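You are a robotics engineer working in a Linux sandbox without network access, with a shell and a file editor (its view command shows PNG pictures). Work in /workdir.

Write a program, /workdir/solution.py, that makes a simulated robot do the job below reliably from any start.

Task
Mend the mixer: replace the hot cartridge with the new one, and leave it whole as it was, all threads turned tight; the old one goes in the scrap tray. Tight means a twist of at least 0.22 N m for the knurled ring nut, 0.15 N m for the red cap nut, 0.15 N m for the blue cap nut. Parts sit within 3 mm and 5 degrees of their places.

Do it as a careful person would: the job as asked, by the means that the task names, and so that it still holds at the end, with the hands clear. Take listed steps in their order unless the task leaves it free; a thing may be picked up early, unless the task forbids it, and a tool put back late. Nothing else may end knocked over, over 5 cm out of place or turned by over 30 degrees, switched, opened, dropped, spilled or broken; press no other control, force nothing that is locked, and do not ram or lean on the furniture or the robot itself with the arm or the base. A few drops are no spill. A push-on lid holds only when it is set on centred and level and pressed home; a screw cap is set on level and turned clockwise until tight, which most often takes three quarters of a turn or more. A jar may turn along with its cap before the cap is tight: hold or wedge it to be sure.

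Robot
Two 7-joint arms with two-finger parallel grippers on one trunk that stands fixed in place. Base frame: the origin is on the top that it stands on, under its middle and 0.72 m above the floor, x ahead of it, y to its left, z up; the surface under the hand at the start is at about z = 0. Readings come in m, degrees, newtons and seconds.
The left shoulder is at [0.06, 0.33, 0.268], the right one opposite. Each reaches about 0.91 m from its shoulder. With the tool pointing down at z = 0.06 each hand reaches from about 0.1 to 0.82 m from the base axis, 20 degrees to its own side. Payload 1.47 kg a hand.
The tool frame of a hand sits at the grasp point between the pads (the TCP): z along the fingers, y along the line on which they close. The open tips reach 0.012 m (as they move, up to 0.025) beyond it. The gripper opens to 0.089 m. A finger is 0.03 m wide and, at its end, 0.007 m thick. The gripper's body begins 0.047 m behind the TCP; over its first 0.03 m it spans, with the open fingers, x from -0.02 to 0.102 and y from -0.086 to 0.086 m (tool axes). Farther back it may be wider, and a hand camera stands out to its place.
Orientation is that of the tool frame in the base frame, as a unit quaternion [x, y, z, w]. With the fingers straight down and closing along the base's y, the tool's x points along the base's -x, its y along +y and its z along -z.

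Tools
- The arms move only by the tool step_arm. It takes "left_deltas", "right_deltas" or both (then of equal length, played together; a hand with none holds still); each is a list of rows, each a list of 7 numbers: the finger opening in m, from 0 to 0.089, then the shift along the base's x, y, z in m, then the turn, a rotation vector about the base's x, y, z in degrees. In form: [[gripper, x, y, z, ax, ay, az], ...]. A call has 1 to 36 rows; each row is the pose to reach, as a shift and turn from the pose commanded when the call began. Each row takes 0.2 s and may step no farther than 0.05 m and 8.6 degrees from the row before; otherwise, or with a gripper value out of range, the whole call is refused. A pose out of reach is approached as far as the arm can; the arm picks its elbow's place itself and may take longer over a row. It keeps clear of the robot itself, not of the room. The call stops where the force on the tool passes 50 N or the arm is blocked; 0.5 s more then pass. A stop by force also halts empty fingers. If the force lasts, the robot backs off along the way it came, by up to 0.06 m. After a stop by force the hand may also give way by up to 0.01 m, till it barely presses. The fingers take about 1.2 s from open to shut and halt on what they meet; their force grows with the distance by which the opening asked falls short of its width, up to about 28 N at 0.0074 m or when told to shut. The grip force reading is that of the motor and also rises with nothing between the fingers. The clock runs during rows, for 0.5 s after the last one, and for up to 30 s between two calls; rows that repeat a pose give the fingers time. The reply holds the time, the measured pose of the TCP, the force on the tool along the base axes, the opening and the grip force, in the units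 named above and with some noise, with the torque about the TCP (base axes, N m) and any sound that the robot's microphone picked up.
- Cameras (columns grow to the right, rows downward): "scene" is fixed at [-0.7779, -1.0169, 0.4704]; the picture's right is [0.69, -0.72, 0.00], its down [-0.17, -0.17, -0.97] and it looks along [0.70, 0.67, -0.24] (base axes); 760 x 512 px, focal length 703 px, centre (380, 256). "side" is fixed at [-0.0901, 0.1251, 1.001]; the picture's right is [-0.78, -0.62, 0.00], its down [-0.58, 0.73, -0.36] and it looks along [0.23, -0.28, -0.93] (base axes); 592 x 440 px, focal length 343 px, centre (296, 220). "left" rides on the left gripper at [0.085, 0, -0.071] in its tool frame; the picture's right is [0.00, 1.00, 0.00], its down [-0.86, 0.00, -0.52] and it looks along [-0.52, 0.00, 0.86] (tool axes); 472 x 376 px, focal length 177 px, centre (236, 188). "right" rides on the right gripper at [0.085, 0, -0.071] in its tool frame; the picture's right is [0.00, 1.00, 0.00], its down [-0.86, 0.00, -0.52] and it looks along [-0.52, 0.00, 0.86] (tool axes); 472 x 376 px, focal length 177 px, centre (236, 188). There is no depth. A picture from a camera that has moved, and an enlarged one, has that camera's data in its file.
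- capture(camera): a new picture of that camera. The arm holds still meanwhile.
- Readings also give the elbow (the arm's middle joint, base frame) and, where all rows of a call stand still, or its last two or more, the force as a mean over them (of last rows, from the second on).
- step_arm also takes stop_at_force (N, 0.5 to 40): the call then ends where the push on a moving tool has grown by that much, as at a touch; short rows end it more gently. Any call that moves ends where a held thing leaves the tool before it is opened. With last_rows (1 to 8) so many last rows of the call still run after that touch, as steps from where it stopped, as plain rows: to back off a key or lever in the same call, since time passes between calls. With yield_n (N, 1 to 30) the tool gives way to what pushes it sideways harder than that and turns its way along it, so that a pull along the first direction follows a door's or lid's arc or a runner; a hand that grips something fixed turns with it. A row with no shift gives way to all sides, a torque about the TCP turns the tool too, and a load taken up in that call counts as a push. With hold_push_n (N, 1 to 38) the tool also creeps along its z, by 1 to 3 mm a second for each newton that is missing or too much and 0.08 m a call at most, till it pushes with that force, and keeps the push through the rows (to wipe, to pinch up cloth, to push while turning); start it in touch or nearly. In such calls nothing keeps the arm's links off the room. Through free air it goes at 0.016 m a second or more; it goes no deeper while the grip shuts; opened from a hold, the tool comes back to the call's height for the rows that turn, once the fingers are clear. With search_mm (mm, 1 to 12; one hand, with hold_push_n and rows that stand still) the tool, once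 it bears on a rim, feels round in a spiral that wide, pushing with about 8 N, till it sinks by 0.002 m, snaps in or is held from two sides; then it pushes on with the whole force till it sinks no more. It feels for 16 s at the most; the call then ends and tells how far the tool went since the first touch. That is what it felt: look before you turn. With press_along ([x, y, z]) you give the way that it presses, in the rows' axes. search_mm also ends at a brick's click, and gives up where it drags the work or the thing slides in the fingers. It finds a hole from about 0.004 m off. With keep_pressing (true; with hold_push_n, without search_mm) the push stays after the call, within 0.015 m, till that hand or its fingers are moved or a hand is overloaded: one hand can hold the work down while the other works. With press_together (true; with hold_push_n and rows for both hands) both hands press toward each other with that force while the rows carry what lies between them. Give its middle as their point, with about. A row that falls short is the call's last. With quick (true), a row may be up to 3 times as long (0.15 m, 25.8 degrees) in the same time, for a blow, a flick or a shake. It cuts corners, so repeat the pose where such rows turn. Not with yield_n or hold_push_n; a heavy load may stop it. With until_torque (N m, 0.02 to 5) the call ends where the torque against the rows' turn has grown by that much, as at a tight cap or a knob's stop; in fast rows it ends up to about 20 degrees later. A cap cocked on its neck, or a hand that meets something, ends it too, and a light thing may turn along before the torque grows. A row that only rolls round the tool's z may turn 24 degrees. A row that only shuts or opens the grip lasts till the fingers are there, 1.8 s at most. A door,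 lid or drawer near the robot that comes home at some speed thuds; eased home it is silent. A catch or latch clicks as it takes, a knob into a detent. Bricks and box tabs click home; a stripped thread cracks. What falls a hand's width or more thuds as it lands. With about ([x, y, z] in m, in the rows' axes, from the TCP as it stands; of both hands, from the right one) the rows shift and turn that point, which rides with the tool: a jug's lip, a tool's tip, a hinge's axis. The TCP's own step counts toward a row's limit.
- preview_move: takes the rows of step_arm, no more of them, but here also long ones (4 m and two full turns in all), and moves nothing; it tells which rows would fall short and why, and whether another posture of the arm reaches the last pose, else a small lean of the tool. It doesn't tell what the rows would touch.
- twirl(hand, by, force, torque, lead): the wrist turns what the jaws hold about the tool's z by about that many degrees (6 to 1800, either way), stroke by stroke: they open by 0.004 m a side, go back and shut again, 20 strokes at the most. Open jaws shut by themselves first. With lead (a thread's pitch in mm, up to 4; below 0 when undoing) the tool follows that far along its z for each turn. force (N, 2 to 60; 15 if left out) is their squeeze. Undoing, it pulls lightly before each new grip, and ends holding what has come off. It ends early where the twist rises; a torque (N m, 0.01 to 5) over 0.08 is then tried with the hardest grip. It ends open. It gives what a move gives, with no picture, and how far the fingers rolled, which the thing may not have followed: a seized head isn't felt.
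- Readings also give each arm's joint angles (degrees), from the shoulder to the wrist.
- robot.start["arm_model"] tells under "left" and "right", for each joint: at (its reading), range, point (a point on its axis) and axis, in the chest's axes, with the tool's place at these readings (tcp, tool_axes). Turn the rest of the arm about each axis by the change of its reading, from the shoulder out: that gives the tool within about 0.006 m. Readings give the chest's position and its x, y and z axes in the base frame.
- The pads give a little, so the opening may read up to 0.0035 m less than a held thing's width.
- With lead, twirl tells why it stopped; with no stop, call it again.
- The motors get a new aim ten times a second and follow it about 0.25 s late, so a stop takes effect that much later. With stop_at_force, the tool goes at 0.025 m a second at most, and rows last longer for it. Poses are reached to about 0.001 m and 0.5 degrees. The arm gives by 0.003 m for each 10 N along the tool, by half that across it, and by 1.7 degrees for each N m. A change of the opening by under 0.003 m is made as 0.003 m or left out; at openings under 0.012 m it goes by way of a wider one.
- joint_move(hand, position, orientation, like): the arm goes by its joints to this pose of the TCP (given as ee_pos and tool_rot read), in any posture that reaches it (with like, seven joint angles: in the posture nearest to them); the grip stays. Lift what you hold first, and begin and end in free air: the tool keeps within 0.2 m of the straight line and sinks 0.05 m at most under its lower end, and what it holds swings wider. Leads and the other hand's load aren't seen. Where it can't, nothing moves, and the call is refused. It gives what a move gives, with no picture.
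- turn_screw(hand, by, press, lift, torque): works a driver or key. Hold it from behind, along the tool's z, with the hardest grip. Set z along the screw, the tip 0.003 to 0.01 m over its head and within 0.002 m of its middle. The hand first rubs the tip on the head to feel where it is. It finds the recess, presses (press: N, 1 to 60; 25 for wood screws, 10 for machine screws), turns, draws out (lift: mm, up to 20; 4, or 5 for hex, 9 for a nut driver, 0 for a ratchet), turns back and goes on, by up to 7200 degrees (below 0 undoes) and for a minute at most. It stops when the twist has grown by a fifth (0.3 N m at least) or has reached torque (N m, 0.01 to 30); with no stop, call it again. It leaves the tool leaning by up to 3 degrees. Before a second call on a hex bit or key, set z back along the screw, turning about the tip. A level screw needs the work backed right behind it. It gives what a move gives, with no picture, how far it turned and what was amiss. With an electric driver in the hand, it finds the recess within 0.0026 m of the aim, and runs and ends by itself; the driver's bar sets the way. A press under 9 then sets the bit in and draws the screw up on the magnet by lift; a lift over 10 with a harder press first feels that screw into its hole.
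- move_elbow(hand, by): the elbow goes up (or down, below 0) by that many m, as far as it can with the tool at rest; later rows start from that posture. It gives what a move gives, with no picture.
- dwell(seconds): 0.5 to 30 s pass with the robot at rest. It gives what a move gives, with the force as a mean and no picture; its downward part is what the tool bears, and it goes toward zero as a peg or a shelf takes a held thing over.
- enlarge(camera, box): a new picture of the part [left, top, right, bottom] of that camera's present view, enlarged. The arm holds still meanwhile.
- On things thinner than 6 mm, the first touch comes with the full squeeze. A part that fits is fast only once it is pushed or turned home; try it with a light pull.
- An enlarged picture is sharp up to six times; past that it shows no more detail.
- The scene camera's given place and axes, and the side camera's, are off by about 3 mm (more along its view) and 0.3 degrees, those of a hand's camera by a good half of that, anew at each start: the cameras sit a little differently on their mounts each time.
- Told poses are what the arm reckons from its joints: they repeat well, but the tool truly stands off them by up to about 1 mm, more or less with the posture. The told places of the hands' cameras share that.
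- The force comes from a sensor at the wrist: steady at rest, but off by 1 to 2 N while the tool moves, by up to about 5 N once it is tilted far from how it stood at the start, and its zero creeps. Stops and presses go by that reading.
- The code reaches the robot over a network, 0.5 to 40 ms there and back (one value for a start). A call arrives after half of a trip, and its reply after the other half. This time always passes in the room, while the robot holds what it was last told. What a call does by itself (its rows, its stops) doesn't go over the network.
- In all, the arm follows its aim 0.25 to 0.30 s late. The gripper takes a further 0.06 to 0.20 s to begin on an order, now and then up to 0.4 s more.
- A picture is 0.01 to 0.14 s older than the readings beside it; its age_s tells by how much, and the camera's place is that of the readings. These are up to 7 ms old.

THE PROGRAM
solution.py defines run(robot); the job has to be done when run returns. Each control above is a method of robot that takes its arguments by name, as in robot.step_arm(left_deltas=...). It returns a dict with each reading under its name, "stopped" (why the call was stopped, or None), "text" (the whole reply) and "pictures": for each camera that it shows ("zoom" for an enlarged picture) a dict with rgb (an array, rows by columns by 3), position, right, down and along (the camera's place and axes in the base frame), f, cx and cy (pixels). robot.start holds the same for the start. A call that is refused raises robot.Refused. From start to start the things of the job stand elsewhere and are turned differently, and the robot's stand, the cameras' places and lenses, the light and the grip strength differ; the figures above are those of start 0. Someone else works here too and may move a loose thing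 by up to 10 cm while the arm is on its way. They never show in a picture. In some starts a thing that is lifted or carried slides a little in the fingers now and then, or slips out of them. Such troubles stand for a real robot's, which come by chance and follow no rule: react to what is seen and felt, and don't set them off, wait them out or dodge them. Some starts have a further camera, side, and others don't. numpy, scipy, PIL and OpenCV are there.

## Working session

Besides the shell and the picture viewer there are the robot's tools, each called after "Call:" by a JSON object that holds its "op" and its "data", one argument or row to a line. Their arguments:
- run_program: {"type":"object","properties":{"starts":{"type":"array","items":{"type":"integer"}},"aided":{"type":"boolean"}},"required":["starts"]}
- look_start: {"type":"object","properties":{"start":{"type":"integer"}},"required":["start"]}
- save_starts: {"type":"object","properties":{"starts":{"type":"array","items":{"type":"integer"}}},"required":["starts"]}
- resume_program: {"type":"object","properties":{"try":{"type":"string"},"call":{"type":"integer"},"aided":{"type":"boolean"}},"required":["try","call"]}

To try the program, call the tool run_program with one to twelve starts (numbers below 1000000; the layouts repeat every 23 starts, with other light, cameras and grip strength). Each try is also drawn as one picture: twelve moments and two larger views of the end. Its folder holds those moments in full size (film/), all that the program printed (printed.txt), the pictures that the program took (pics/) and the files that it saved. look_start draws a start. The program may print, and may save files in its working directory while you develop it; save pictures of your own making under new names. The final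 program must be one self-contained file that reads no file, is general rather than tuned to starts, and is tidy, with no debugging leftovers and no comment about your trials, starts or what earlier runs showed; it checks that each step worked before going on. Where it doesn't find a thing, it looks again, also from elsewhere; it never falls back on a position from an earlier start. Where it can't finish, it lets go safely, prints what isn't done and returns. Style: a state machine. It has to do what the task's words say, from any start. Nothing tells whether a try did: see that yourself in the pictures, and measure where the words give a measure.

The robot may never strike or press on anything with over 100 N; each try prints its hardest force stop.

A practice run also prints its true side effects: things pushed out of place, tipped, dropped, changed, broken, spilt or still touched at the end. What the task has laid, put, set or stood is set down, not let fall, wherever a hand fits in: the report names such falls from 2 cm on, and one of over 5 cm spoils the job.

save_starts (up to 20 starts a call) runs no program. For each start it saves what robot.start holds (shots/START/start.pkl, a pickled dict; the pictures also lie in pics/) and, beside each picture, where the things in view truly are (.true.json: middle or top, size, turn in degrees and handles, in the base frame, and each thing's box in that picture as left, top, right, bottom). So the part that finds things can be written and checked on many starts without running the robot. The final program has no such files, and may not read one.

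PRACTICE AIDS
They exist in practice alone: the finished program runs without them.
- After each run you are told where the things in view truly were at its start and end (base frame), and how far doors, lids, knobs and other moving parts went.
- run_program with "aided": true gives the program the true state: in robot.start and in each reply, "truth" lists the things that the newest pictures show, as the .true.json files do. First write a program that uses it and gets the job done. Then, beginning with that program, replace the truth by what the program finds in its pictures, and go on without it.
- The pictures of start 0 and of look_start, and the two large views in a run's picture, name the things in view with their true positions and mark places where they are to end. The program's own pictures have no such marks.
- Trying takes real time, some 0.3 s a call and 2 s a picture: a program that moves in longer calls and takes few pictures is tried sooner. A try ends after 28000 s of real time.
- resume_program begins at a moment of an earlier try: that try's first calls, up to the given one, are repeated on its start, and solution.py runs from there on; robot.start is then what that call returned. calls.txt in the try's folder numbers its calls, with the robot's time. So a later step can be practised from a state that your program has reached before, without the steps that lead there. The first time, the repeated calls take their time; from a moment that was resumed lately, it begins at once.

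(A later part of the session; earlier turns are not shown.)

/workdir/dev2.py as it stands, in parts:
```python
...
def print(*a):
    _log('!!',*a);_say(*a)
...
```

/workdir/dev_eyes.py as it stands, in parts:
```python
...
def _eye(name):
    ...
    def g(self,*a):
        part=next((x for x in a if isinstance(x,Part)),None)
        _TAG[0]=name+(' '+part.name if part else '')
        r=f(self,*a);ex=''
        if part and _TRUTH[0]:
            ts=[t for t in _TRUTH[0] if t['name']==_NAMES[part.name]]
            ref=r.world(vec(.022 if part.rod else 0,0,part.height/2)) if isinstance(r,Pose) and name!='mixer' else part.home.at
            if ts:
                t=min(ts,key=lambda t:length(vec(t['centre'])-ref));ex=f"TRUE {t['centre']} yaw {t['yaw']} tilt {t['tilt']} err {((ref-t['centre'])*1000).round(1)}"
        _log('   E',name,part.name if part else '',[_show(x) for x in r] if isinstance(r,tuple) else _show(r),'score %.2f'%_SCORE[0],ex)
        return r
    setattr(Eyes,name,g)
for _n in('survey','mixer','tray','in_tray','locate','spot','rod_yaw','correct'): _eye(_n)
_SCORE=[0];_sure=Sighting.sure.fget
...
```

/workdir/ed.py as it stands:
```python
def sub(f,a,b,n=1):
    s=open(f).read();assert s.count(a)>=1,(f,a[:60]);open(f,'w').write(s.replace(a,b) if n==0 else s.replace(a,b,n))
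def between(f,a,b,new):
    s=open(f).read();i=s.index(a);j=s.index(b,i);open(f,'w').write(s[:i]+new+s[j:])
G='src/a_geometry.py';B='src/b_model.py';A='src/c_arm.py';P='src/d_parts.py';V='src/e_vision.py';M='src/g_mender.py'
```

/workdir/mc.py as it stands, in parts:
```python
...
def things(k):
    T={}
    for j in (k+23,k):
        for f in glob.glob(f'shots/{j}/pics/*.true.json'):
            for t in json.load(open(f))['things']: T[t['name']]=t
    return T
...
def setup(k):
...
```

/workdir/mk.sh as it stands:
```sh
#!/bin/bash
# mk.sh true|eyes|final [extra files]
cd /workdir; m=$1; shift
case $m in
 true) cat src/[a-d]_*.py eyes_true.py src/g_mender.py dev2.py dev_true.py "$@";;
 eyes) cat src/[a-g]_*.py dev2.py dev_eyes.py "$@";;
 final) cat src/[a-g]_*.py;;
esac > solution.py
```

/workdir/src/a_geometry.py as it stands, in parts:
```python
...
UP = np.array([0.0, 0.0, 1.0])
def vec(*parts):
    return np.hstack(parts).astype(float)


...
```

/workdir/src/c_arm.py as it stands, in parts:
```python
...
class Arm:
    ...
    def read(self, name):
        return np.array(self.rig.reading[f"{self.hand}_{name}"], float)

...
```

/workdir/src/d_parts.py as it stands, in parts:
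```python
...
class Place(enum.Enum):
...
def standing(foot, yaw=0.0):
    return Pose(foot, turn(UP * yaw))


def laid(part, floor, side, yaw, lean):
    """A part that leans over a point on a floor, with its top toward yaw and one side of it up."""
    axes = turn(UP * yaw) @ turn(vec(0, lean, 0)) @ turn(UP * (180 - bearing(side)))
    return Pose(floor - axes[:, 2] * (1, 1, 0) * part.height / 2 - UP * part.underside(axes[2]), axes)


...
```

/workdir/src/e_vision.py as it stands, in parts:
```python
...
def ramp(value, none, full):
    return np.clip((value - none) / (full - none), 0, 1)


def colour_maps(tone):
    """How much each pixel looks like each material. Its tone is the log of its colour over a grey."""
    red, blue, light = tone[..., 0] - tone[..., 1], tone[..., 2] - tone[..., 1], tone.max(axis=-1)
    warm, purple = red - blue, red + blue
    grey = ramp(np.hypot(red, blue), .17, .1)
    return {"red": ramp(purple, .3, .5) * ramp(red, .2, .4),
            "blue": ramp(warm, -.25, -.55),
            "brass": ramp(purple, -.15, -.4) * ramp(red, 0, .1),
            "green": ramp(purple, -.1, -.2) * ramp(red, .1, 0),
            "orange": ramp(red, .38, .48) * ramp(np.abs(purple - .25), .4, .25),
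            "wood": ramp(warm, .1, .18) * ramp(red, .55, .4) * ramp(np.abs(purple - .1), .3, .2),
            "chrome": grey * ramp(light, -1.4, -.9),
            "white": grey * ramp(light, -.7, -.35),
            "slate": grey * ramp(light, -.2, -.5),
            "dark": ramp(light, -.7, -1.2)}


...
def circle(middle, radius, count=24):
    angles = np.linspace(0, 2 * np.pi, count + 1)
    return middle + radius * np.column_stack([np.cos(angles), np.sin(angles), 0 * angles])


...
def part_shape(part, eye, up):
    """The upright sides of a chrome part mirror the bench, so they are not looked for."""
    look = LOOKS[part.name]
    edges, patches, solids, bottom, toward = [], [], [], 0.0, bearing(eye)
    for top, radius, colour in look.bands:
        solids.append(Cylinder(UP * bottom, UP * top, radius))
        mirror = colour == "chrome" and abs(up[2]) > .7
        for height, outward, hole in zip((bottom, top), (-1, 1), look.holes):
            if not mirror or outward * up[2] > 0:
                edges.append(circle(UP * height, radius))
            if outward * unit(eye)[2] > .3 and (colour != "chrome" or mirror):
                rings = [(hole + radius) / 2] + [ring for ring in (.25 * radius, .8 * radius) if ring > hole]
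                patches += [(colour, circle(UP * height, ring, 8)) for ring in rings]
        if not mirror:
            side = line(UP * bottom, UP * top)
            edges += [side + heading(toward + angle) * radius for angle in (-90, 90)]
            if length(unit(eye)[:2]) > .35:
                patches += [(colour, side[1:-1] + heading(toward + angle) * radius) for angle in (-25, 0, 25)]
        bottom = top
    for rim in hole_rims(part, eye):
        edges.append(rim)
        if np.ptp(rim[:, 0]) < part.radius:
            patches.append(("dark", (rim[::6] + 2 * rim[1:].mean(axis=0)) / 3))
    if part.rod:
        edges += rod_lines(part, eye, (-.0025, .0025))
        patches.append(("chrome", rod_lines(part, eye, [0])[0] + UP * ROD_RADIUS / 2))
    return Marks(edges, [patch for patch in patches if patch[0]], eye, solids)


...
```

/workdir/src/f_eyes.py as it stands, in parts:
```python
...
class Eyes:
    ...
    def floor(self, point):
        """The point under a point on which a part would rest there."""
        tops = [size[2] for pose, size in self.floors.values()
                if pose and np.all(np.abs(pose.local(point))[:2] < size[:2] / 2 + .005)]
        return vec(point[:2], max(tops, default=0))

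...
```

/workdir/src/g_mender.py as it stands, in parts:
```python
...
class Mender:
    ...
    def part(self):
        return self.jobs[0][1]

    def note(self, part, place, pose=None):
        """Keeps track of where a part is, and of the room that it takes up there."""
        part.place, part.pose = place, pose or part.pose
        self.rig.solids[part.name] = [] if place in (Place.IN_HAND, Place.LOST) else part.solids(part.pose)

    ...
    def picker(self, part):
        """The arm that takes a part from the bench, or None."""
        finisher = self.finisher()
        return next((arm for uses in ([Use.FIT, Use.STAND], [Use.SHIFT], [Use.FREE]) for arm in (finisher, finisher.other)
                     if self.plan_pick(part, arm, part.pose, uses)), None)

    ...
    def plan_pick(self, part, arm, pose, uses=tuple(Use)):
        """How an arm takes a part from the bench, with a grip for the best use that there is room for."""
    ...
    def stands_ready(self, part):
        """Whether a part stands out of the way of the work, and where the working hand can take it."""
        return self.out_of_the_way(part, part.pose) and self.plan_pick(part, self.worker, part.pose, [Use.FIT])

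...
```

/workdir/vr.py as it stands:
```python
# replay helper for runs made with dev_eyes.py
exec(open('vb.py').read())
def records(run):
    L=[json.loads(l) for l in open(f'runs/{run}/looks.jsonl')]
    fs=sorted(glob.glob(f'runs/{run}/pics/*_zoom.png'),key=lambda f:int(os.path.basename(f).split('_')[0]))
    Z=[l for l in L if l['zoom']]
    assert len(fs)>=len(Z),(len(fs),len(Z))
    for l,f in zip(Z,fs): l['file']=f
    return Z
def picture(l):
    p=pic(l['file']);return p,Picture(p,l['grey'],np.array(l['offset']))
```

```bash
cd /workdir && cat src/c_arm.py
```

```text
# ------------------------------------------------------------------------------ the arms' moves

WIDE_OPEN = 0.089
MAX_ROWS = 36
ROW_TURN = 8.4
FINGER_ROOM, PALM_ROOM, LINK_ROOM, BODY_ROOM = .001, .005, .02, .021
TRAVEL_ROOM, AMPLE_SLACK = .018, .012
JOINT_PLAY = 1.0
TUCKED = vec(-45, 0, 125, 0, 100)       # joints 2 to 6, with the hand drawn in and up
MOST_PUSH, SIDE_GIVE = 36.0, .00025     # N; m for each N


class Setback(Exception):
    """A step has not gone as it should."""


class Declined(Setback):
    """The robot has refused a call."""


class Slipped(Setback):
    """What the hand held has left it."""


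class Rig:
    """The robot, its newest readings, and the solids that stand in its way, by name."""

    def __init__(self, robot):
        self.robot, self.reading = robot, robot.start
        self.solids = {"table": [Block([(vec(0, 0, 0), UP)])], "robot's feet": FEET}
        self.arms = {hand: Arm(self, hand) for hand in SIDE}
        self.dice = np.random.default_rng(0)

    def call(self, control, **arguments):
        try:
            return getattr(self.robot, control)(**arguments)
        except self.robot.Refused as refusal:
            raise Declined(f"{control} was refused: {refusal}") from refusal

    def move(self, control, **arguments):
        self.reading = self.call(control, **arguments)
        return self.reading["stopped"]


class Arm:
    def __init__(self, rig, hand):
        self.rig, self.hand = rig, hand
        self.grip = WIDE_OPEN
        self.load = None
        self.stowed = False
        self.shunned = []       # poses that it has failed to get to
        self.aim = self.pose    # the pose last commanded, from which rows count

    def read(self, name):
        return np.array(self.rig.reading[f"{self.hand}_{name}"], float)

    @property
    def pose(self):
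        return Pose(self.read("ee_pos"), Rotation.from_quat(self.read("tool_rot")).as_matrix())

    @property
    def posture(self):
        return self.read("joint angles")

    @property
    def opening(self):
        return float(np.clip(self.read("opening"), 0, WIDE_OPEN))

    @property
    def force(self):
        return self.read("ft_force")

    @property
    def other(self):
        return self.rig.arms["left" if self.hand == "right" else "right"]

    def twist(self, about):
        """The torque on the tool about the upright line through a point."""
        return self.read("moment")[2] + np.cross(self.pose.at - about, self.force)[2]

    def balls(self):
        frames = link_frames(self.hand, self.posture)
        tool = np.vstack([finger_balls(self.opening), palm_balls(self.opening)])
        return np.vstack([arm_balls(self.hand, frames, LINK_BALLS)[0], placed(tool, *frames[-1])[0][::3]])

    # Planning

    def obstacles(self, ignore, room):
        """The things on the bench and the robot's body, with the other arm unless that will make way."""
        things = [solid for name, solids in self.rig.solids.items() if name not in ignore for solid in solids]
        other = self.other.balls()[:None if room or self.other.stowed else 2]
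        return things, POLE + column("left") + column("right") + [Balls(other)]

    def hand_slack(self, at, axes, opening, ignore=(), room=0.0):
        """How much more room than it needs the hand has in each pose: below 0 it is too near."""
        things, body = self.obstacles(ignore, room)
        tips = finger_balls(opening)
        if self.load and room:
            tips = np.vstack([tips, self.load.part.balls(self.load.pose)])
        fingers, palm = placed(tips, at, axes), placed(palm_balls(opening), at, axes)
        return np.min([gap(fingers, things) - max(FINGER_ROOM, room), gap(palm, things) - max(PALM_ROOM, room),
                       gap(np.hstack([fingers[:, ::3], palm]), body) - BODY_ROOM - room / 2], axis=0)

    def link_slack(self, postures, opening, ignore=(), room=0.0):
        """The same for the links of the arm in each posture."""
        things, body = self.obstacles(ignore, room)
        frames = link_frames(self.hand, postures)
        links, own = arm_balls(self.hand, frames, (2, 3, 4, 5)), arm_balls(self.hand, frames, (0, 1))
        outer = np.hstack([placed(palm_balls(opening), *frames[-1]), links[:, -8:]])
        folded = length(outer[:, :, None, :3] - own[:, None, :, :3]) - outer[:, :, None, 3] - own[:, None, :, 3]
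        return np.min([gap(links, things) - LINK_ROOM, gap(links, body) - BODY_ROOM - room / 2,
                       folded.min(axis=(1, 2)) - BODY_ROOM], axis=0)

    def slack(self, postures, opening, room=0.0):
        return np.minimum(self.hand_slack(*link_frames(self.hand, postures)[-1], opening, room=room),
                          self.link_slack(postures, opening, room=room))

    def slack_along(self, ways, opening, ignore=(), room=0.0):
        """The least slack on each of several ways (lists of poses), and the posture at each one's start.

        Joints need some play too, a degree of which counts as a millimetre.
        """
        slack, postures = np.ones(len(ways)), np.zeros((len(ways), 7))
        for check_links in (False, True):
            for step in reversed(range(len(ways[0]))):
                left = np.flatnonzero(slack >= 0)
                poses = [ways[k][step] for k in left]
                if not poses:
                    break
                if check_links:
                    postures[left], reached = solve_postures(self.hand, poses)
                    play = np.minimum(postures[left] - JOINT_LOW, JOINT_HIGH - postures[left]).min(axis=1)
                    found = np.minimum(np.where(reached, (play - JOINT_PLAY) / 1000, -1),
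                                       self.link_slack(postures[left], opening, ignore, room))
                else:
                    found = self.hand_slack(*stacked(poses), opening, ignore, room)
                slack[left] = np.minimum(slack[left], found)
        return slack, postures

    def easiest(self, ways, opening, costs=0.0, roomy=False):
        """The number of the way that has ample room and is quickest to get to, or None.

        With roomy, a way has to start where there is room to travel.
        """
        slack, postures = self.slack_along(ways, opening)
        slack[[any(way[-1].apart(pose) < .015 for pose in self.shunned) for way in ways]] = -1
        if roomy and slack.max() >= 0:
            slack[slack >= 0] = np.minimum(slack[slack >= 0], self.slack(postures[slack >= 0], opening, TRAVEL_ROOM))
        effort = length(postures - self.posture) / 30000 + costs
        merit = np.where(slack >= 0, np.minimum(slack, AMPLE_SLACK) - effort, -np.inf)
        return int(np.argmax(merit)) if slack.max() >= 0 else None

    def route(self, goal):
        """Postures that lead to the goal, clear of everything. A load is kept as low as it can be."""
        ends = link_frames(self.hand, np.array([self.posture, goal]))[-1][0]
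        for headroom in (.025, .08, 1) if self.load else (1,):
            way = self.route_under(ends[:, 2].max() + headroom, goal)
            if way:
                return way
        raise Setback(f"the {self.hand} arm finds no clear way")

    def route_under(self, ceiling, goal):
        start, dice = self.posture, self.rig.dice
        least = min(0, *self.slack(np.array([start, goal]), self.opening, room=TRAVEL_ROOM)) - .002

        def low(postures):
            return link_frames(self.hand, postures)[-1][0][:, 2] < ceiling

        def clear(a, b):
            steps = np.linspace(a, b, int(np.abs(a - b).max() / 2.5) + 2)
            return low(steps).all() and self.slack(steps, self.opening, room=TRAVEL_ROOM).min() >= least

        if clear(start, goal):
            return [goal]
        from_start, from_goal = [], []
        for spread, tuck in ((6, 0), (10, 0), (14, 0), (6, .5), (3, 1), (20, 0), (30, .3), (45, 0)):
            vias = start + (goal - start) * dice.uniform(0, 1, (1500, 1))
            vias[:, 1:6] += (TUCKED - vias[:, 1:6]) * tuck
            vias = np.clip(vias + dice.normal(0, spread, vias.shape), JOINT_LOW, JOINT_HIGH)
            vias = vias[low(vias)][:200]
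            vias = vias[self.slack(vias, self.opening, room=1.5 * TRAVEL_ROOM) >= 0] if len(vias) else []
            for via in sorted(vias, key=lambda v: length(v - start) + length(v - goal))[:15]:
                out, back = clear(start, via), clear(via, goal)
                if out and back:
                    return [via, goal]
                for other in (from_goal if out else from_start if back else [])[-4:]:
                    if clear(via, other):
                        return [via, other, goal] if out else [other, via, goal]
                if out or back:
                    (from_start if out else from_goal).append(via)
        return None

    def legs(self, start, end):
        """The way between two postures, cut into legs along which the tool goes nearly straight."""
        track = link_frames(self.hand, np.linspace(start, end, 13))[-1][0]
        bow = length(track - np.linspace(track[0], track[-1], 13)).max()
        sag = min(track[0, 2], track[-1, 2]) - track[:, 2].min()
        if bow < .12 and sag < .025 and np.abs(end - start).max() < 150:
            return [end]
        middle = (start + end) / 2
        return self.legs(start, middle) + self.legs(middle, end)

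    # Moving

    def move(self, control, **arguments):
        stopped = self.rig.move(control, **arguments)
        if self.load and ("left the tool" in (stopped or "") or not self.holds(self.load.width)):
            self.aim = self.pose
            raise Slipped(f"the {self.load.part.name} slipped from the fingers")
        return stopped

    @contextmanager
    def attempt(self, pose):
        """Wraps the steps that lead to a pose, so that another one is chosen if they go wrong."""
        try:
            yield
        except Setback:
            self.shunned.append(pose)
            raise

    def holds(self, width):
        return width - min(.0045, width / 2) < self.opening < width + .003

    def take_posture(self, goal):
        """Goes through free air to a posture, or at least to the pose that the tool has in it."""
        for _ in range(6):
            way = []
            for via in self.route(goal):
                way += self.legs(way[-1] if way else self.posture, via)
            while way:
                posture = way.pop(0)
                if not self.swing(posture):
                    if np.abs(posture - self.posture).max() > 40:
                        way[:0] = [(self.posture + posture) / 2, posture]
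                        continue
                    self.trace(posture)
                if way and np.abs(posture - self.posture).max() > 20:
                    break
            else:
                return
        raise Setback(f"the {self.hand} arm does not get through")

    def swing(self, posture):
        """Moves the joints straight to a posture. Near its own body the robot declines to."""
        pose = tool_pose(self.hand, posture)
        try:
            stopped = self.move("joint_move", hand=self.hand, position=pose.at.tolist(), like=posture.tolist(),
                                orientation=Rotation.from_matrix(pose.axes).as_quat().tolist())
        except Declined:
            return False
        self.aim = self.pose if stopped else pose
        if stopped:
            raise Setback(stopped)
        return True

    def trace(self, posture):
        """Takes the tool along the way that it would go if the joints went straight to a posture."""
        poses = [self.aim]
        for step in np.linspace(self.posture, posture, 4)[1:]:
            poses += self.line(poses[-1], tool_pose(self.hand, step), .035)
        stopped = self.play([(pose, self.grip) for pose in poses[1:]])
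        if stopped:
            raise Setback(stopped)

    def travel(self, pose):
        """Goes through free air to a pose."""
        postures, reached = solve_postures(self.hand, [pose])
        if not reached[0]:
            raise Setback(f"the {self.hand} arm does not reach there")
        self.take_posture(postures[0])

    def rows(self, steps, about=None):
        """The rows of step_arm for steps of (pose, opening)."""
        start = self.aim
        point = start.local(start.at if about is None else about)
        return [vec(opening, pose.world(point) - start.world(point), turn_between(start.axes, pose.axes)).tolist()
                for pose, opening in steps]

    def play(self, steps, about=None, **options):
        """Runs through the steps in one call. Tells why it stopped, or None."""
        options[f"{self.hand}_deltas"] = self.rows(steps, about)
        if about is not None:
            options["about"] = (about - self.aim.at).tolist()
        track = [self.aim] + [pose for pose, _ in steps]
        stopped = self.move("step_arm", **options)
        self.aim, self.grip = steps[-1]
        if stopped and "row's line" in stopped:
            track = [a.toward(b, share) for a, b in zip(track, track[1:]) for share in np.linspace(0, 1, 11)]
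            self.aim = min(track, key=self.pose.apart)
        elif stopped or "hold_push_n" in options or self.pose.apart(self.aim) > .012 and length(self.force) < 5:
            self.aim = self.pose
        return stopped

    def line(self, start, end, stride):
        count = max(length(end.at - start.at) / stride, length(turn_between(start.axes, end.axes)) / ROW_TURN)
        count = max(1, int(np.ceil(count)))
        return [start.toward(end, (k + 1) / count) for k in range(count)]

    def glide(self, pose, stride=.025, **options):
        """Goes straight to a pose, stride a row. Tells why it stopped, or None."""
        poses = self.line(self.aim, pose, stride)
        for first in range(0, len(poses), MAX_ROWS):
            stopped = self.play([(p, self.grip) for p in poses[first:first + MAX_ROWS]], **options)
            if stopped:
                return stopped
        return None

    def go(self, pose, stride=.025):
        """Goes straight to a pose, with nothing expected in the way."""
        if self.glide(pose, stride) or self.pose.apart(pose) > .004:
            raise Setback(f"the {self.hand} hand did not get where it was sent")

    def feel_toward(self, pose, force=4):
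        """Creeps toward a pose until the hand bears on something. Tells how far short of it that is."""
        stops = []
        while len(stops) < 6 and self.glide(pose, .004, stop_at_force=force):
            stops.append(self.pose.at)
            if len(stops) > 1 and length(stops[-1] - stops[-2]) < .001:
                break
        return length(pose.at - self.pose.at)

    def work(self, step, done):
        """Works something tight along step by step, giving way to what pushes the hand aside.

        Goes on until done(gain of the last step, push) or the greatest push. Tells whether it is done.
        """
        way, rest, finished = unit(step), self.force, False
        for _ in range(24):
            before = self.pose.at
            force = self.force - rest
            self.play([(self.aim.moved(step + (force - way * (force @ way)) * SIDE_GIVE), self.grip)] * 3)
            push = (rest - self.force) @ way
            finished = done((self.pose.at - before) @ way, push)
            if finished or push > MOST_PUSH:
                break
        self.play([(self.pose, self.grip)] * 2)
        return finished

        self.grip = opening
        self.move("step_arm", **{f"{self.hand}_deltas": [[opening, 0, 0, 0, 0, 0, 0]]})

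    def let_go(self, opening):
        self.load = None
        self.set_grip(opening)
```

```bash
cd /workdir && cp src/e_vision.py /tmp/e_vision.bak && python - <<'E'
exec(open('ed.py').read())
sub(V,'''            "dark": ramp(light, -.7, -1.2)}''','''            "lit": ramp(light, -.75, -.45),
            "dark": ramp(light, -.4, -.8)}''')
sub(V,'''                patches += [(colour, circle(UP * height, ring, 8)) for ring in rings]
''','''                patches += [(colour, circle(UP * height, ring, 8)) for ring in rings]
                if part.steady and outward == 1 and up[2] > .7:
                    patches.append(("lit", circle(UP * height, rings[0] if hole else rings[1], 8)))
''')
E
(time python tv6.py > /tmp/tv6_new.txt) 2>&1 | tail -3; wc -l /tmp/tv6_new.txt
python - <<'E'
import collections
R=[l.split() for l in open('/tmp/tv6_new.txt')]
ok=collections.defaultdict(list)
for r in R:
    sc=float(r[8]);tilt=r[10];tr=r[12];err=float(r[14])
    if tr=='None':
        if sc>.42: print('FP',*r)
        continue
    tr=float(tr)
    good=tilt!='None' and abs(float(tilt)-tr)<35 and err<4 and sc>.42
    k=(r[2],'up' if tr<20 else 'inv' if tr>160 else 'side')
    if good: ok[k].append(sc)
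    else: print('BAD',*r)
for k,v in sorted(ok.items()): print(k,len(v),min(v),sorted(v)[len(v)//2])
E
```

```text
real	2m19.983s
user	2m19.438s
sys	0m0.640s
477 /tmp/tv6_new.txt
BAD 48 360 lever slant 48 dist 0.15 score 0.72 tilt 0 true 0 err 4.1
FP 52 418 lever slant 29 dist 0.33 score 0.43 tilt 0 true None err 0
FP 52 432 lever slant 2 dist 0.29 score 0.44 tilt 0 true None err 0
FP 52 436 lever slant 30 dist 0.34 score 0.44 tilt 0 true None err 0
BAD 53 42 new_cartridge slant 60 dist 0.31 score 0.39 tilt 90 true 90 err 1.7
BAD 53 43 new_cartridge slant 58 dist 0.29 score 0.26 tilt 90 true 90 err 32.7
BAD 53 44 new_cartridge slant 62 dist 0.32 score 0.32 tilt 90 true 90 err 5.2
BAD 53 45 new_cartridge slant 56 dist 0.27 score 0.26 tilt 90 true 90 err 32.6
BAD 53 53 new_cartridge slant 58 dist 0.29 score 0.37 tilt 90 true 90 err 2.0
BAD 53 54 new_cartridge slant 57 dist 0.28 score 0.27 tilt 90 true 90 err 32.7
BAD 53 55 new_cartridge slant 54 dist 0.26 score 0.38 tilt 90 true 90 err 1.8
BAD 53 56 new_cartridge slant 58 dist 0.29 score 0.26 tilt 90 true 90 err 32.9
BAD 53 61 new_cartridge slant 44 dist 0.22 score 0.27 tilt 90 true 90 err 31.3
BAD 53 62 new_cartridge slant 48 dist 0.23 score 0.25 tilt 90 true 90 err 31.0
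BAD 53 63 new_cartridge slant 43 dist 0.21 score 0.27 tilt 90 true 90 err 46.1
BAD 53 67 new_cartridge slant 29 dist 0.30 score 0.40 tilt 90 true 90 err 1.5
BAD 53 68 new_cartridge slant 31 dist 0.30 score 0.39 tilt 90 true 90 err 32.1
BAD 54 256 new_cartridge slant 11 dist 0.27 score 0.53 tilt 90 true 90 err 4.5
BAD 54 281 shroud slant 23 dist 0.31 score 0.18 tilt 0 true 0 err 31.5
BAD 54 292 shroud slant 23 dist 0.31 score 0.18 tilt 0 true 0 err 31.5
BAD 54 312 new_cartridge slant 2 dist 0.26 score 0.36 tilt 90 true 90 err 34.4
BAD 56 375 red_cap_nut slant 9 dist 0.29 score 0.47 tilt 0 true 0 err 4.0
BAD 56 381 red_cap_nut slant 9 dist 0.29 score 0.43 tilt 90 true 0 err 5.9
BAD 56 387 red_cap_nut slant 9 dist 0.29 score 0.44 tilt 0 true 0 err 4.3
BAD 56 393 red_cap_nut slant 9 dist 0.29 score 0.45 tilt 90 true 0 err 6.9
BAD 56 399 red_cap_nut slant 9 dist 0.29 score 0.44 tilt 0 true 0 err 4.3
BAD 56 405 red_cap_nut slant 9 dist 0.29 score 0.45 tilt 0 true 0 err 4.3
BAD 56 411 red_cap_nut slant 9 dist 0.29 score 0.44 tilt 0 true 0 err 4.2
FP 57 216 ring_nut slant 11 dist 0.29 score 0.70 tilt 180 true None err 0
BAD 59 290 ring_nut slant 20 dist 0.30 score 0.39 tilt 90 true 0 err 16.2
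FP 59 371 shroud slant 19 dist 0.30 score 0.72 tilt 180 true None err 0
FP 59 374 shroud slant 15 dist 0.29 score 0.72 tilt 180 true None err 0
FP 59 376 shroud slant 1 dist 0.20 score 0.66 tilt 180 true None err 0
FP 59 379 shroud slant 44 dist 0.15 score 0.60 tilt 0 true None err 0
FP 59 392 shroud slant 0 dist 0.28 score 0.81 tilt 180 true None err 0
FP 59 397 shroud slant 45 dist 0.16 score 0.58 tilt 180 true None err 0
FP 59 408 shroud slant 1 dist 0.20 score 0.69 tilt 0 true None err 0
FP 59 411 shroud slant 45 dist 0.16 score 0.60 tilt 180 true None err 0
FP 59 424 shroud slant 0 dist 0.28 score 0.82 tilt 180 true None err 0
FP 59 430 shroud slant 45 dist 0.15 score 0.57 tilt 0 true None err 0
FP 59 435 shroud slant 0 dist 0.28 score 0.81 tilt 180 true None err 0
FP 59 440 shroud slant 45 dist 0.15 score 0.58 tilt 0 true None err 0
FP 59 452 shroud slant 1 dist 0.20 score 0.67 tilt 180 true None err 0
FP 59 456 shroud slant 45 dist 0.15 score 0.58 tilt 180 true None err 0
FP 59 467 shroud slant 1 dist 0.20 score 0.69 tilt 180 true None err 0
FP 59 470 shroud slant 45 dist 0.16 score 0.57 tilt 180 true None err 0
FP 59 482 shroud slant 1 dist 0.20 score 0.76 tilt 180 true None err 0
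FP 59 486 shroud slant 45 dist 0.15 score 0.57 tilt 180 true None err 0
BAD 61 46 new_cartridge slant 4 dist 0.17 score 0.64 tilt 90 true 90 err 4.5
FP 61 246 ring_nut slant 11 dist 0.29 score 0.63 tilt 0 true None err 0
FP 61 248 new_cartridge slant 14 dist 0.27 score 0.69 tilt 0 true None err 0
BAD 61 282 old_cartridge slant 4 dist 0.26 score 0.45 tilt 90 true 90 err 8.5
FP 61 320 new_cartridge slant 0 dist 0.20 score 0.76 tilt 0 true None err 0
FP 61 323 new_cartridge slant 28 dist 0.18 score 0.71 tilt 0 true None err 0
FP 61 339 new_cartridge slant 17 dist 0.27 score 0.66 tilt 90 true None err 0
FP 61 341 ring_nut slant 30 dist 0.33 score 0.67 tilt 180 true None err 0
FP 61 345 new_cartridge slant 4 dist 0.17 score 0.73 tilt 90 true None err 0
FP 61 356 new_cartridge slant 1 dist 0.26 score 0.45 tilt 90 true None err 0
FP 61 359 ring_nut slant 12 dist 0.29 score 0.58 tilt 0 true None err 0
FP 61 364 new_cartridge slant 3 dist 0.17 score 0.72 tilt 90 true None err 0
FP 61 367 new_cartridge slant 31 dist 0.13 score 0.65 tilt 90 true None err 0
FP 61 378 new_cartridge slant 4 dist 0.17 score 0.73 tilt 90 true None err 0
FP 61 384 new_cartridge slant 11 dist 0.14 score 0.72 tilt 90 true None err 0
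FP 61 395 new_cartridge slant 3 dist 0.17 score 0.68 tilt 90 true None err 0
FP 61 400 new_cartridge slant 4 dist 0.14 score 0.72 tilt 90 true None err 0
FP 61 416 new_cartridge slant 29 dist 0.18 score 0.70 tilt 0 true None err 0
FP 61 437 ring_nut slant 1 dist 0.21 score 0.61 tilt 0 true None err 0
FP 61 448 ring_nut slant 1 dist 0.21 score 0.63 tilt 0 true None err 0
FP 61 451 ring_nut slant 21 dist 0.17 score 0.67 tilt 180 true None err 0
FP 61 457 lever slant 30 dist 0.33 score 0.43 tilt 0 true None err 0
FP 61 461 ring_nut slant 21 dist 0.31 score 0.67 tilt 180 true None err 0
FP 61 465 ring_nut slant 1 dist 0.20 score 0.64 tilt 180 true None err 0
FP 61 474 ring_nut slant 21 dist 0.17 score 0.64 tilt 180 true None err 0
FP 61 478 ring_nut slant 5 dist 0.29 score 0.63 tilt 0 true None err 0
FP 61 482 ring_nut slant 1 dist 0.21 score 0.69 tilt 180 true None err 0
FP 61 493 ring_nut slant 1 dist 0.21 score 0.66 tilt 180 true None err 0
FP 61 509 ring_nut slant 1 dist 0.21 score 0.64 tilt 180 true None err 0
FP 61 512 ring_nut slant 21 dist 0.17 score 0.66 tilt 180 true None err 0
FP 61 516 ring_nut slant 3 dist 0.29 score 0.63 tilt 0 true None err 0
FP 61 518 lever slant 22 dist 0.31 score 0.76 tilt 0 true None err 0
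FP 61 522 ring_nut slant 1 dist 0.21 score 0.65 tilt 180 true None err 0
BAD 69 17 new_cartridge slant 47 dist 0.64 score 0.71 tilt 0 true 0 err 4.8
BAD 69 39 new_cartridge slant 16 dist 0.27 score 0.35 tilt 0 true 90 err 53.9
BAD 69 47 new_cartridge slant 78 dist 0.15 score 0.49 tilt 90 true 90 err 10.9
BAD 69 64 new_cartridge slant 78 dist 0.15 score 0.53 tilt 90 true 90 err 8.6
FP 69 159 shroud slant 8 dist 0.28 score 0.44 tilt 90 true None err 0
BAD 69 228 old_cartridge slant 42 dist 0.21 score 0.27 tilt 90 true 90 err 35.4
BAD 69 229 old_cartridge slant 38 dist 0.19 score 0.50 tilt 90 true 90 err 6.3
BAD 69 233 old_cartridge slant 5 dist 0.26 score 0.36 tilt 0 true 90 err 36.4
BAD 69 238 old_cartridge slant 6 dist 0.26 score 0.41 tilt 90 true 90 err 2.7
BAD 69 239 old_cartridge slant 7 dist 0.26 score 0.41 tilt 90 true 90 err 1.6
BAD 69 246 old_cartridge slant 3 dist 0.26 score 0.36 tilt 0 true 90 err 35.8
BAD 69 247 old_cartridge slant 7 dist 0.26 score 0.41 tilt 90 true 90 err 1.3
BAD 69 248 old_cartridge slant 6 dist 0.26 score 0.42 tilt 90 true 90 err 1.3
BAD 69 252 old_cartridge slant 3 dist 0.26 score 0.38 tilt 0 true 90 err 35.8
BAD 69 253 old_cartridge slant 7 dist 0.26 score 0.41 tilt 90 true 90 err 1.7
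BAD 69 254 old_cartridge slant 5 dist 0.26 score 0.39 tilt 0 true 90 err 36.4
BAD 69 261 old_cartridge slant 3 dist 0.26 score 0.37 tilt 0 true 90 err 35.7
BAD 69 266 old_cartridge slant 7 dist 0.26 score 0.41 tilt 90 true 90 err 1.5
BAD 69 267 old_cartridge slant 5 dist 0.26 score 0.39 tilt 0 true 90 err 35.8
BAD 69 274 old_cartridge slant 3 dist 0.26 score 0.36 tilt 0 true 90 err 35.8
BAD 69 275 old_cartridge slant 7 dist 0.26 score 0.41 tilt 90 true 90 err 1.5
BAD 69 276 old_cartridge slant 5 dist 0.26 score 0.37 tilt 0 true 90 err 36.0
('lever', 'up') 33 0.61 0.77
('new_cartridge', 'side') 35 0.44 0.59
('new_cartridge', 'up') 58 0.53 0.69
('old_cartridge', 'side') 10 0.58 0.62
('red_cap_nut', 'inv') 1 0.72 0.72
('red_cap_nut', 'up') 52 0.54 0.67
('ring_nut', 'side') 1 0.72 0.72
('ring_nut', 'up') 42 0.52 0.66
('shroud', 'up') 39 0.6 0.74
```

```bash
cd /workdir && python - <<'E'
exec(open('ed.py').read())
sub('dev_eyes.py',"r=f(self,*a);ex=''","R=r=f(self,*a);ex=''\n        if isinstance(r,Sighting): _SCORE[0]=r.score;r=r.pose")
sub('dev_eyes.py',"'score %.2f'%_SCORE[0],ex)\n        return r","'score %.2f'%_SCORE[0],ex)\n        return R")
sub('dev_eyes.py',"'locate','spot',","'locate','spot','still_there',")
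E
cat mc.py; ./mk.sh eyes && python -c "import solution" && echo ok; python -m pyflakes solution.py 2>&1 | head
```

```text
"""How often can a fallen part be got at?"""
import pickle,json,glob,time,sys,os,cv2
import numpy as np;np.set_printoptions(precision=3,suppress=True,linewidth=200)
for f in sorted(glob.glob('src/[a-g]_*.py')): exec(compile(open(f).read(),f,'exec'))
def things(k):
    T={}
    for j in (k+23,k):
        for f in glob.glob(f'shots/{j}/pics/*.true.json'):
            for t in json.load(open(f))['things']: T[t['name']]=t
    return T
class Kin:
    class Refused(Exception): pass
    def __init__(s,k): s.start=pickle.load(open(f'shots/{k}/start.pkl','rb'))
def setup(k):
    R=Kin(k);m=Mender(R);T=things(k);ty=T['scrap tray']['centre'][1];mixer=standing(vec(.065,ty+.375,0))
    m.tray=standing(vec(.235,ty,0));L=T['leaflet'];y=L['yaw']+90;rack=standing(vec(.235,ty+.6,0))
    m.leaflet=standing(vec(L['centre'][:2],0)-heading(y)*.0985,y)
    m.rig.solids.update(tray=tray_solids(m.tray),leaflet=[leaflet_solid(m.leaflet)],rack=rack_solids(rack))
    m.place_mixer(mixer);mid=mixer.world(vec(0,-.075,0))
    near,m.worker=sorted(m.rig.arms.values(),key=lambda arm:length(shoulder(arm.hand)-mid));m.arm=m.worker
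    m.eyes.floors={'plate':(standing(mid),PLATE_SIZE),'tray':(m.tray,vec(TRAY_SIZE[:2],TRAY_FLOOR)),'rack':(rack,RACK_SIZE)}
    m.eyes.bare_spots=lambda:np.array([(x,y,0) for x in np.arange(.16,.44,.02) for y in np.arange(-.6,.6,.02) if abs(y-mid[1])<.6])
    m.rig.reading=dict(m.rig.reading)
    for a in m.rig.arms.values():
        q=solve_postures(a.hand,[ready_pose(a)])[0][0] if a is m.worker else vec(BEHIND,0);p=tool_pose(a.hand,q);a.stowed=a is not m.worker;a.aim=p
        m.rig.reading.update({a.hand+'_ee_pos':p.at,a.hand+'_tool_rot':Rotation.from_matrix(p.axes).as_quat(),a.hand+'_joint angles':q})
    m.plan_work();m.mid=mid;return m
def skin(p):
    pts=[circle(UP*z,p.radius if z<=CARTRIDGE_BODY or p.width==2*p.radius else .004,12) for z in np.linspace(0,p.height,7)]
    if p.rod: pts.append(line((0,0,.009),(p.rod,0,.009)))
    return np.vstack(pts)
def clear(m,p,pose):
    S=[s for n,ss in m.rig.solids.items() if n!=p.name for s in ss]+POLE+column('left')+column('right')
    X=pose.world(skin(p));return min(s.distance(X).min() for s in S)>-.0006
def fall(m,p,rng):
    while True:
        pt=vec(rng.uniform(.02,.34),m.mid[1]+rng.uniform(-.35,.22),0);fl=m.eyes.floor(pt);P=resting_poses(p,fl)
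        kind='lie' if 'cart' in p.name else 'up' if p.rod else rng.choice(['up','down','lie'])
        pose=P[rng.integers(len(P))] if p.rod else P[0] if kind=='up' else P[1] if kind=='down' else P[rng.integers(2,len(P))]
        if not clear(m,p,pose): continue
        d=unit(np.cross(UP,pose.axes[:,2])) if kind=='lie' else heading(rng.uniform(0,360))
        for _ in range(int(rng.uniform(0,.1 if kind=='lie' else .04)/.002)):
            q=pose.moved(d*.002)
            if not clear(m,p,q) or m.eyes.floor(q.world(UP*p.height/2))[2]!=fl[2]: break
            pose=q
        if pose.at[0]>-.03: return kind,pose
def cases(layouts=(2,8,0,13),n=12):
    rng=np.random.default_rng(0)
    for k in layouts:
        m=setup(k)
        for i,p in enumerate(m.parts):
            if i==4: continue
            for j,o in enumerate(m.parts): 
                m.rig.solids[o.name]=o.solids(o.home) if (j>i and j<5) else []
                o.place=Place.ON_VALVE
            m.jobs=[(Goal.FITTED,p)]
            for _ in range(n*(2 if i==5 else 1)):
                kind,pose=fall(m,p,rng);m.note(p,Place.ON_BENCH,pose);yield k,m,p,kind,pose
if __name__=='__main__':
    from collections import Counter
    C=Counter();N=Counter();t=time.time();bad=[]
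    for k,m,p,kind,pose in cases():
        a=m.picker(p);N[p.name,kind]+=1
        if not a: C[p.name,kind]+=1;bad.append((k,p.name,kind,pose.world(UP*p.height/2)-m.mid,round(bearing(pose.axes[:,0 if p.rod else 2]))))
    print({k:f'{C[k]}/{N[k]}' for k in N},sum(C.values()),sum(N.values()),time.time()-t)
    if 'v' in sys.argv: [print(*b) for b in bad]
ok
python3.13: No module named pyflakes
```

```bash
cd /workdir && cat > ck.py <<'E'
exec(open('mc.py').read().split("if __name__")[0])
for k in range(23):
    m=setup(k);T=things(k);t=T['new cartridge'];new=m.parts[-1];c=vec(t['centre'])
    t0=time.time();out=[]
    if t['tilt']<20: poses=[standing(c-UP*.039)]
    else: poses=[laid(new,m.eyes.floor(c),vec(1,0,0),t['yaw']+d,90) for d in (0,180)]
    for pose in poses:
        m.note(new,Place.ON_BENCH,pose);a=m.picker(new)
        out.append((a and a.hand,a and m.plan_pick(new,a,pose).use.name,bool(m.stands_ready(new))))
    print(k,m.worker.hand,c,t['tilt'],t['yaw'],out,round(time.time()-t0,1),flush=True)
E
python ck.py
```

```text
0 left [0.063 0.123 0.039] 0 151.0 [('left', 'STAND', False)] 0.8
1 left [ 0.082 -0.02   0.047] 0 99.0 [('left', 'STAND', False)] 0.1
2 right [0.223 0.264 0.039] 0 -115.0 [('right', 'FIT', True)] 0.3
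3 right [0.245 0.274 0.039] 0 83.0 [('right', 'FIT', True)] 0.3
4 right [0.382 0.404 0.039] 0 -113.0 [('right', 'FIT', True)] 0.3
5 left [0.127 0.038 0.039] 0 -157.0 [('left', 'FIT', True)] 0.3
6 right [0.119 0.111 0.047] 0 164.0 [('right', 'FIT', False)] 0.2
7 right [0.315 0.448 0.039] 0 -102.0 [('right', 'STAND', False)] 0.7
8 right [0.268 0.102 0.039] 0 133.0 [('right', 'FIT', True)] 0.3
9 right [0.178 0.217 0.01 ] 90 -10.0 [('right', 'STAND', False), ('right', 'SHIFT', False)] 0.2
10 right [0.197 0.255 0.039] 0 -117.0 [('right', 'FIT', True)] 0.2
11 right [0.24  0.289 0.039] 0 108.0 [('right', 'FIT', True)] 0.4
12 right [0.197 0.272 0.039] 0 80.0 [('right', 'FIT', True)] 0.3
13 right [0.204 0.319 0.039] 0 93.0 [('right', 'FIT', True)] 0.3
14 right [0.113 0.124 0.047] 0 97.0 [('right', 'FIT', False)] 0.2
15 left [0.168 0.09  0.039] 0 26.0 [('left', 'FIT', True)] 0.3
16 right [0.256 0.426 0.045] 0 -5.0 [('right', 'FIT', True)] 0.3
17 right [0.225 0.336 0.039] 0 -101.0 [('right', 'FIT', True)] 0.3
18 right [0.172 0.378 0.01 ] 90 -88.0 [('left', 'SHIFT', False), ('left', 'STAND', False)] 0.4
19 right [0.174 0.416 0.01 ] 90 90.0 [('left', 'STAND', False), ('left', 'SHIFT', False)] 0.4
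20 right [0.199 0.209 0.039] 0 -132.0 [('right', 'FIT', True)] 0.3
21 right [0.193 0.212 0.039] 0 -78.0 [('right', 'FIT', True)] 0.3
22 right [0.228 0.204 0.039] 0 170.0 [('right', 'FIT', True)] 0.3
```

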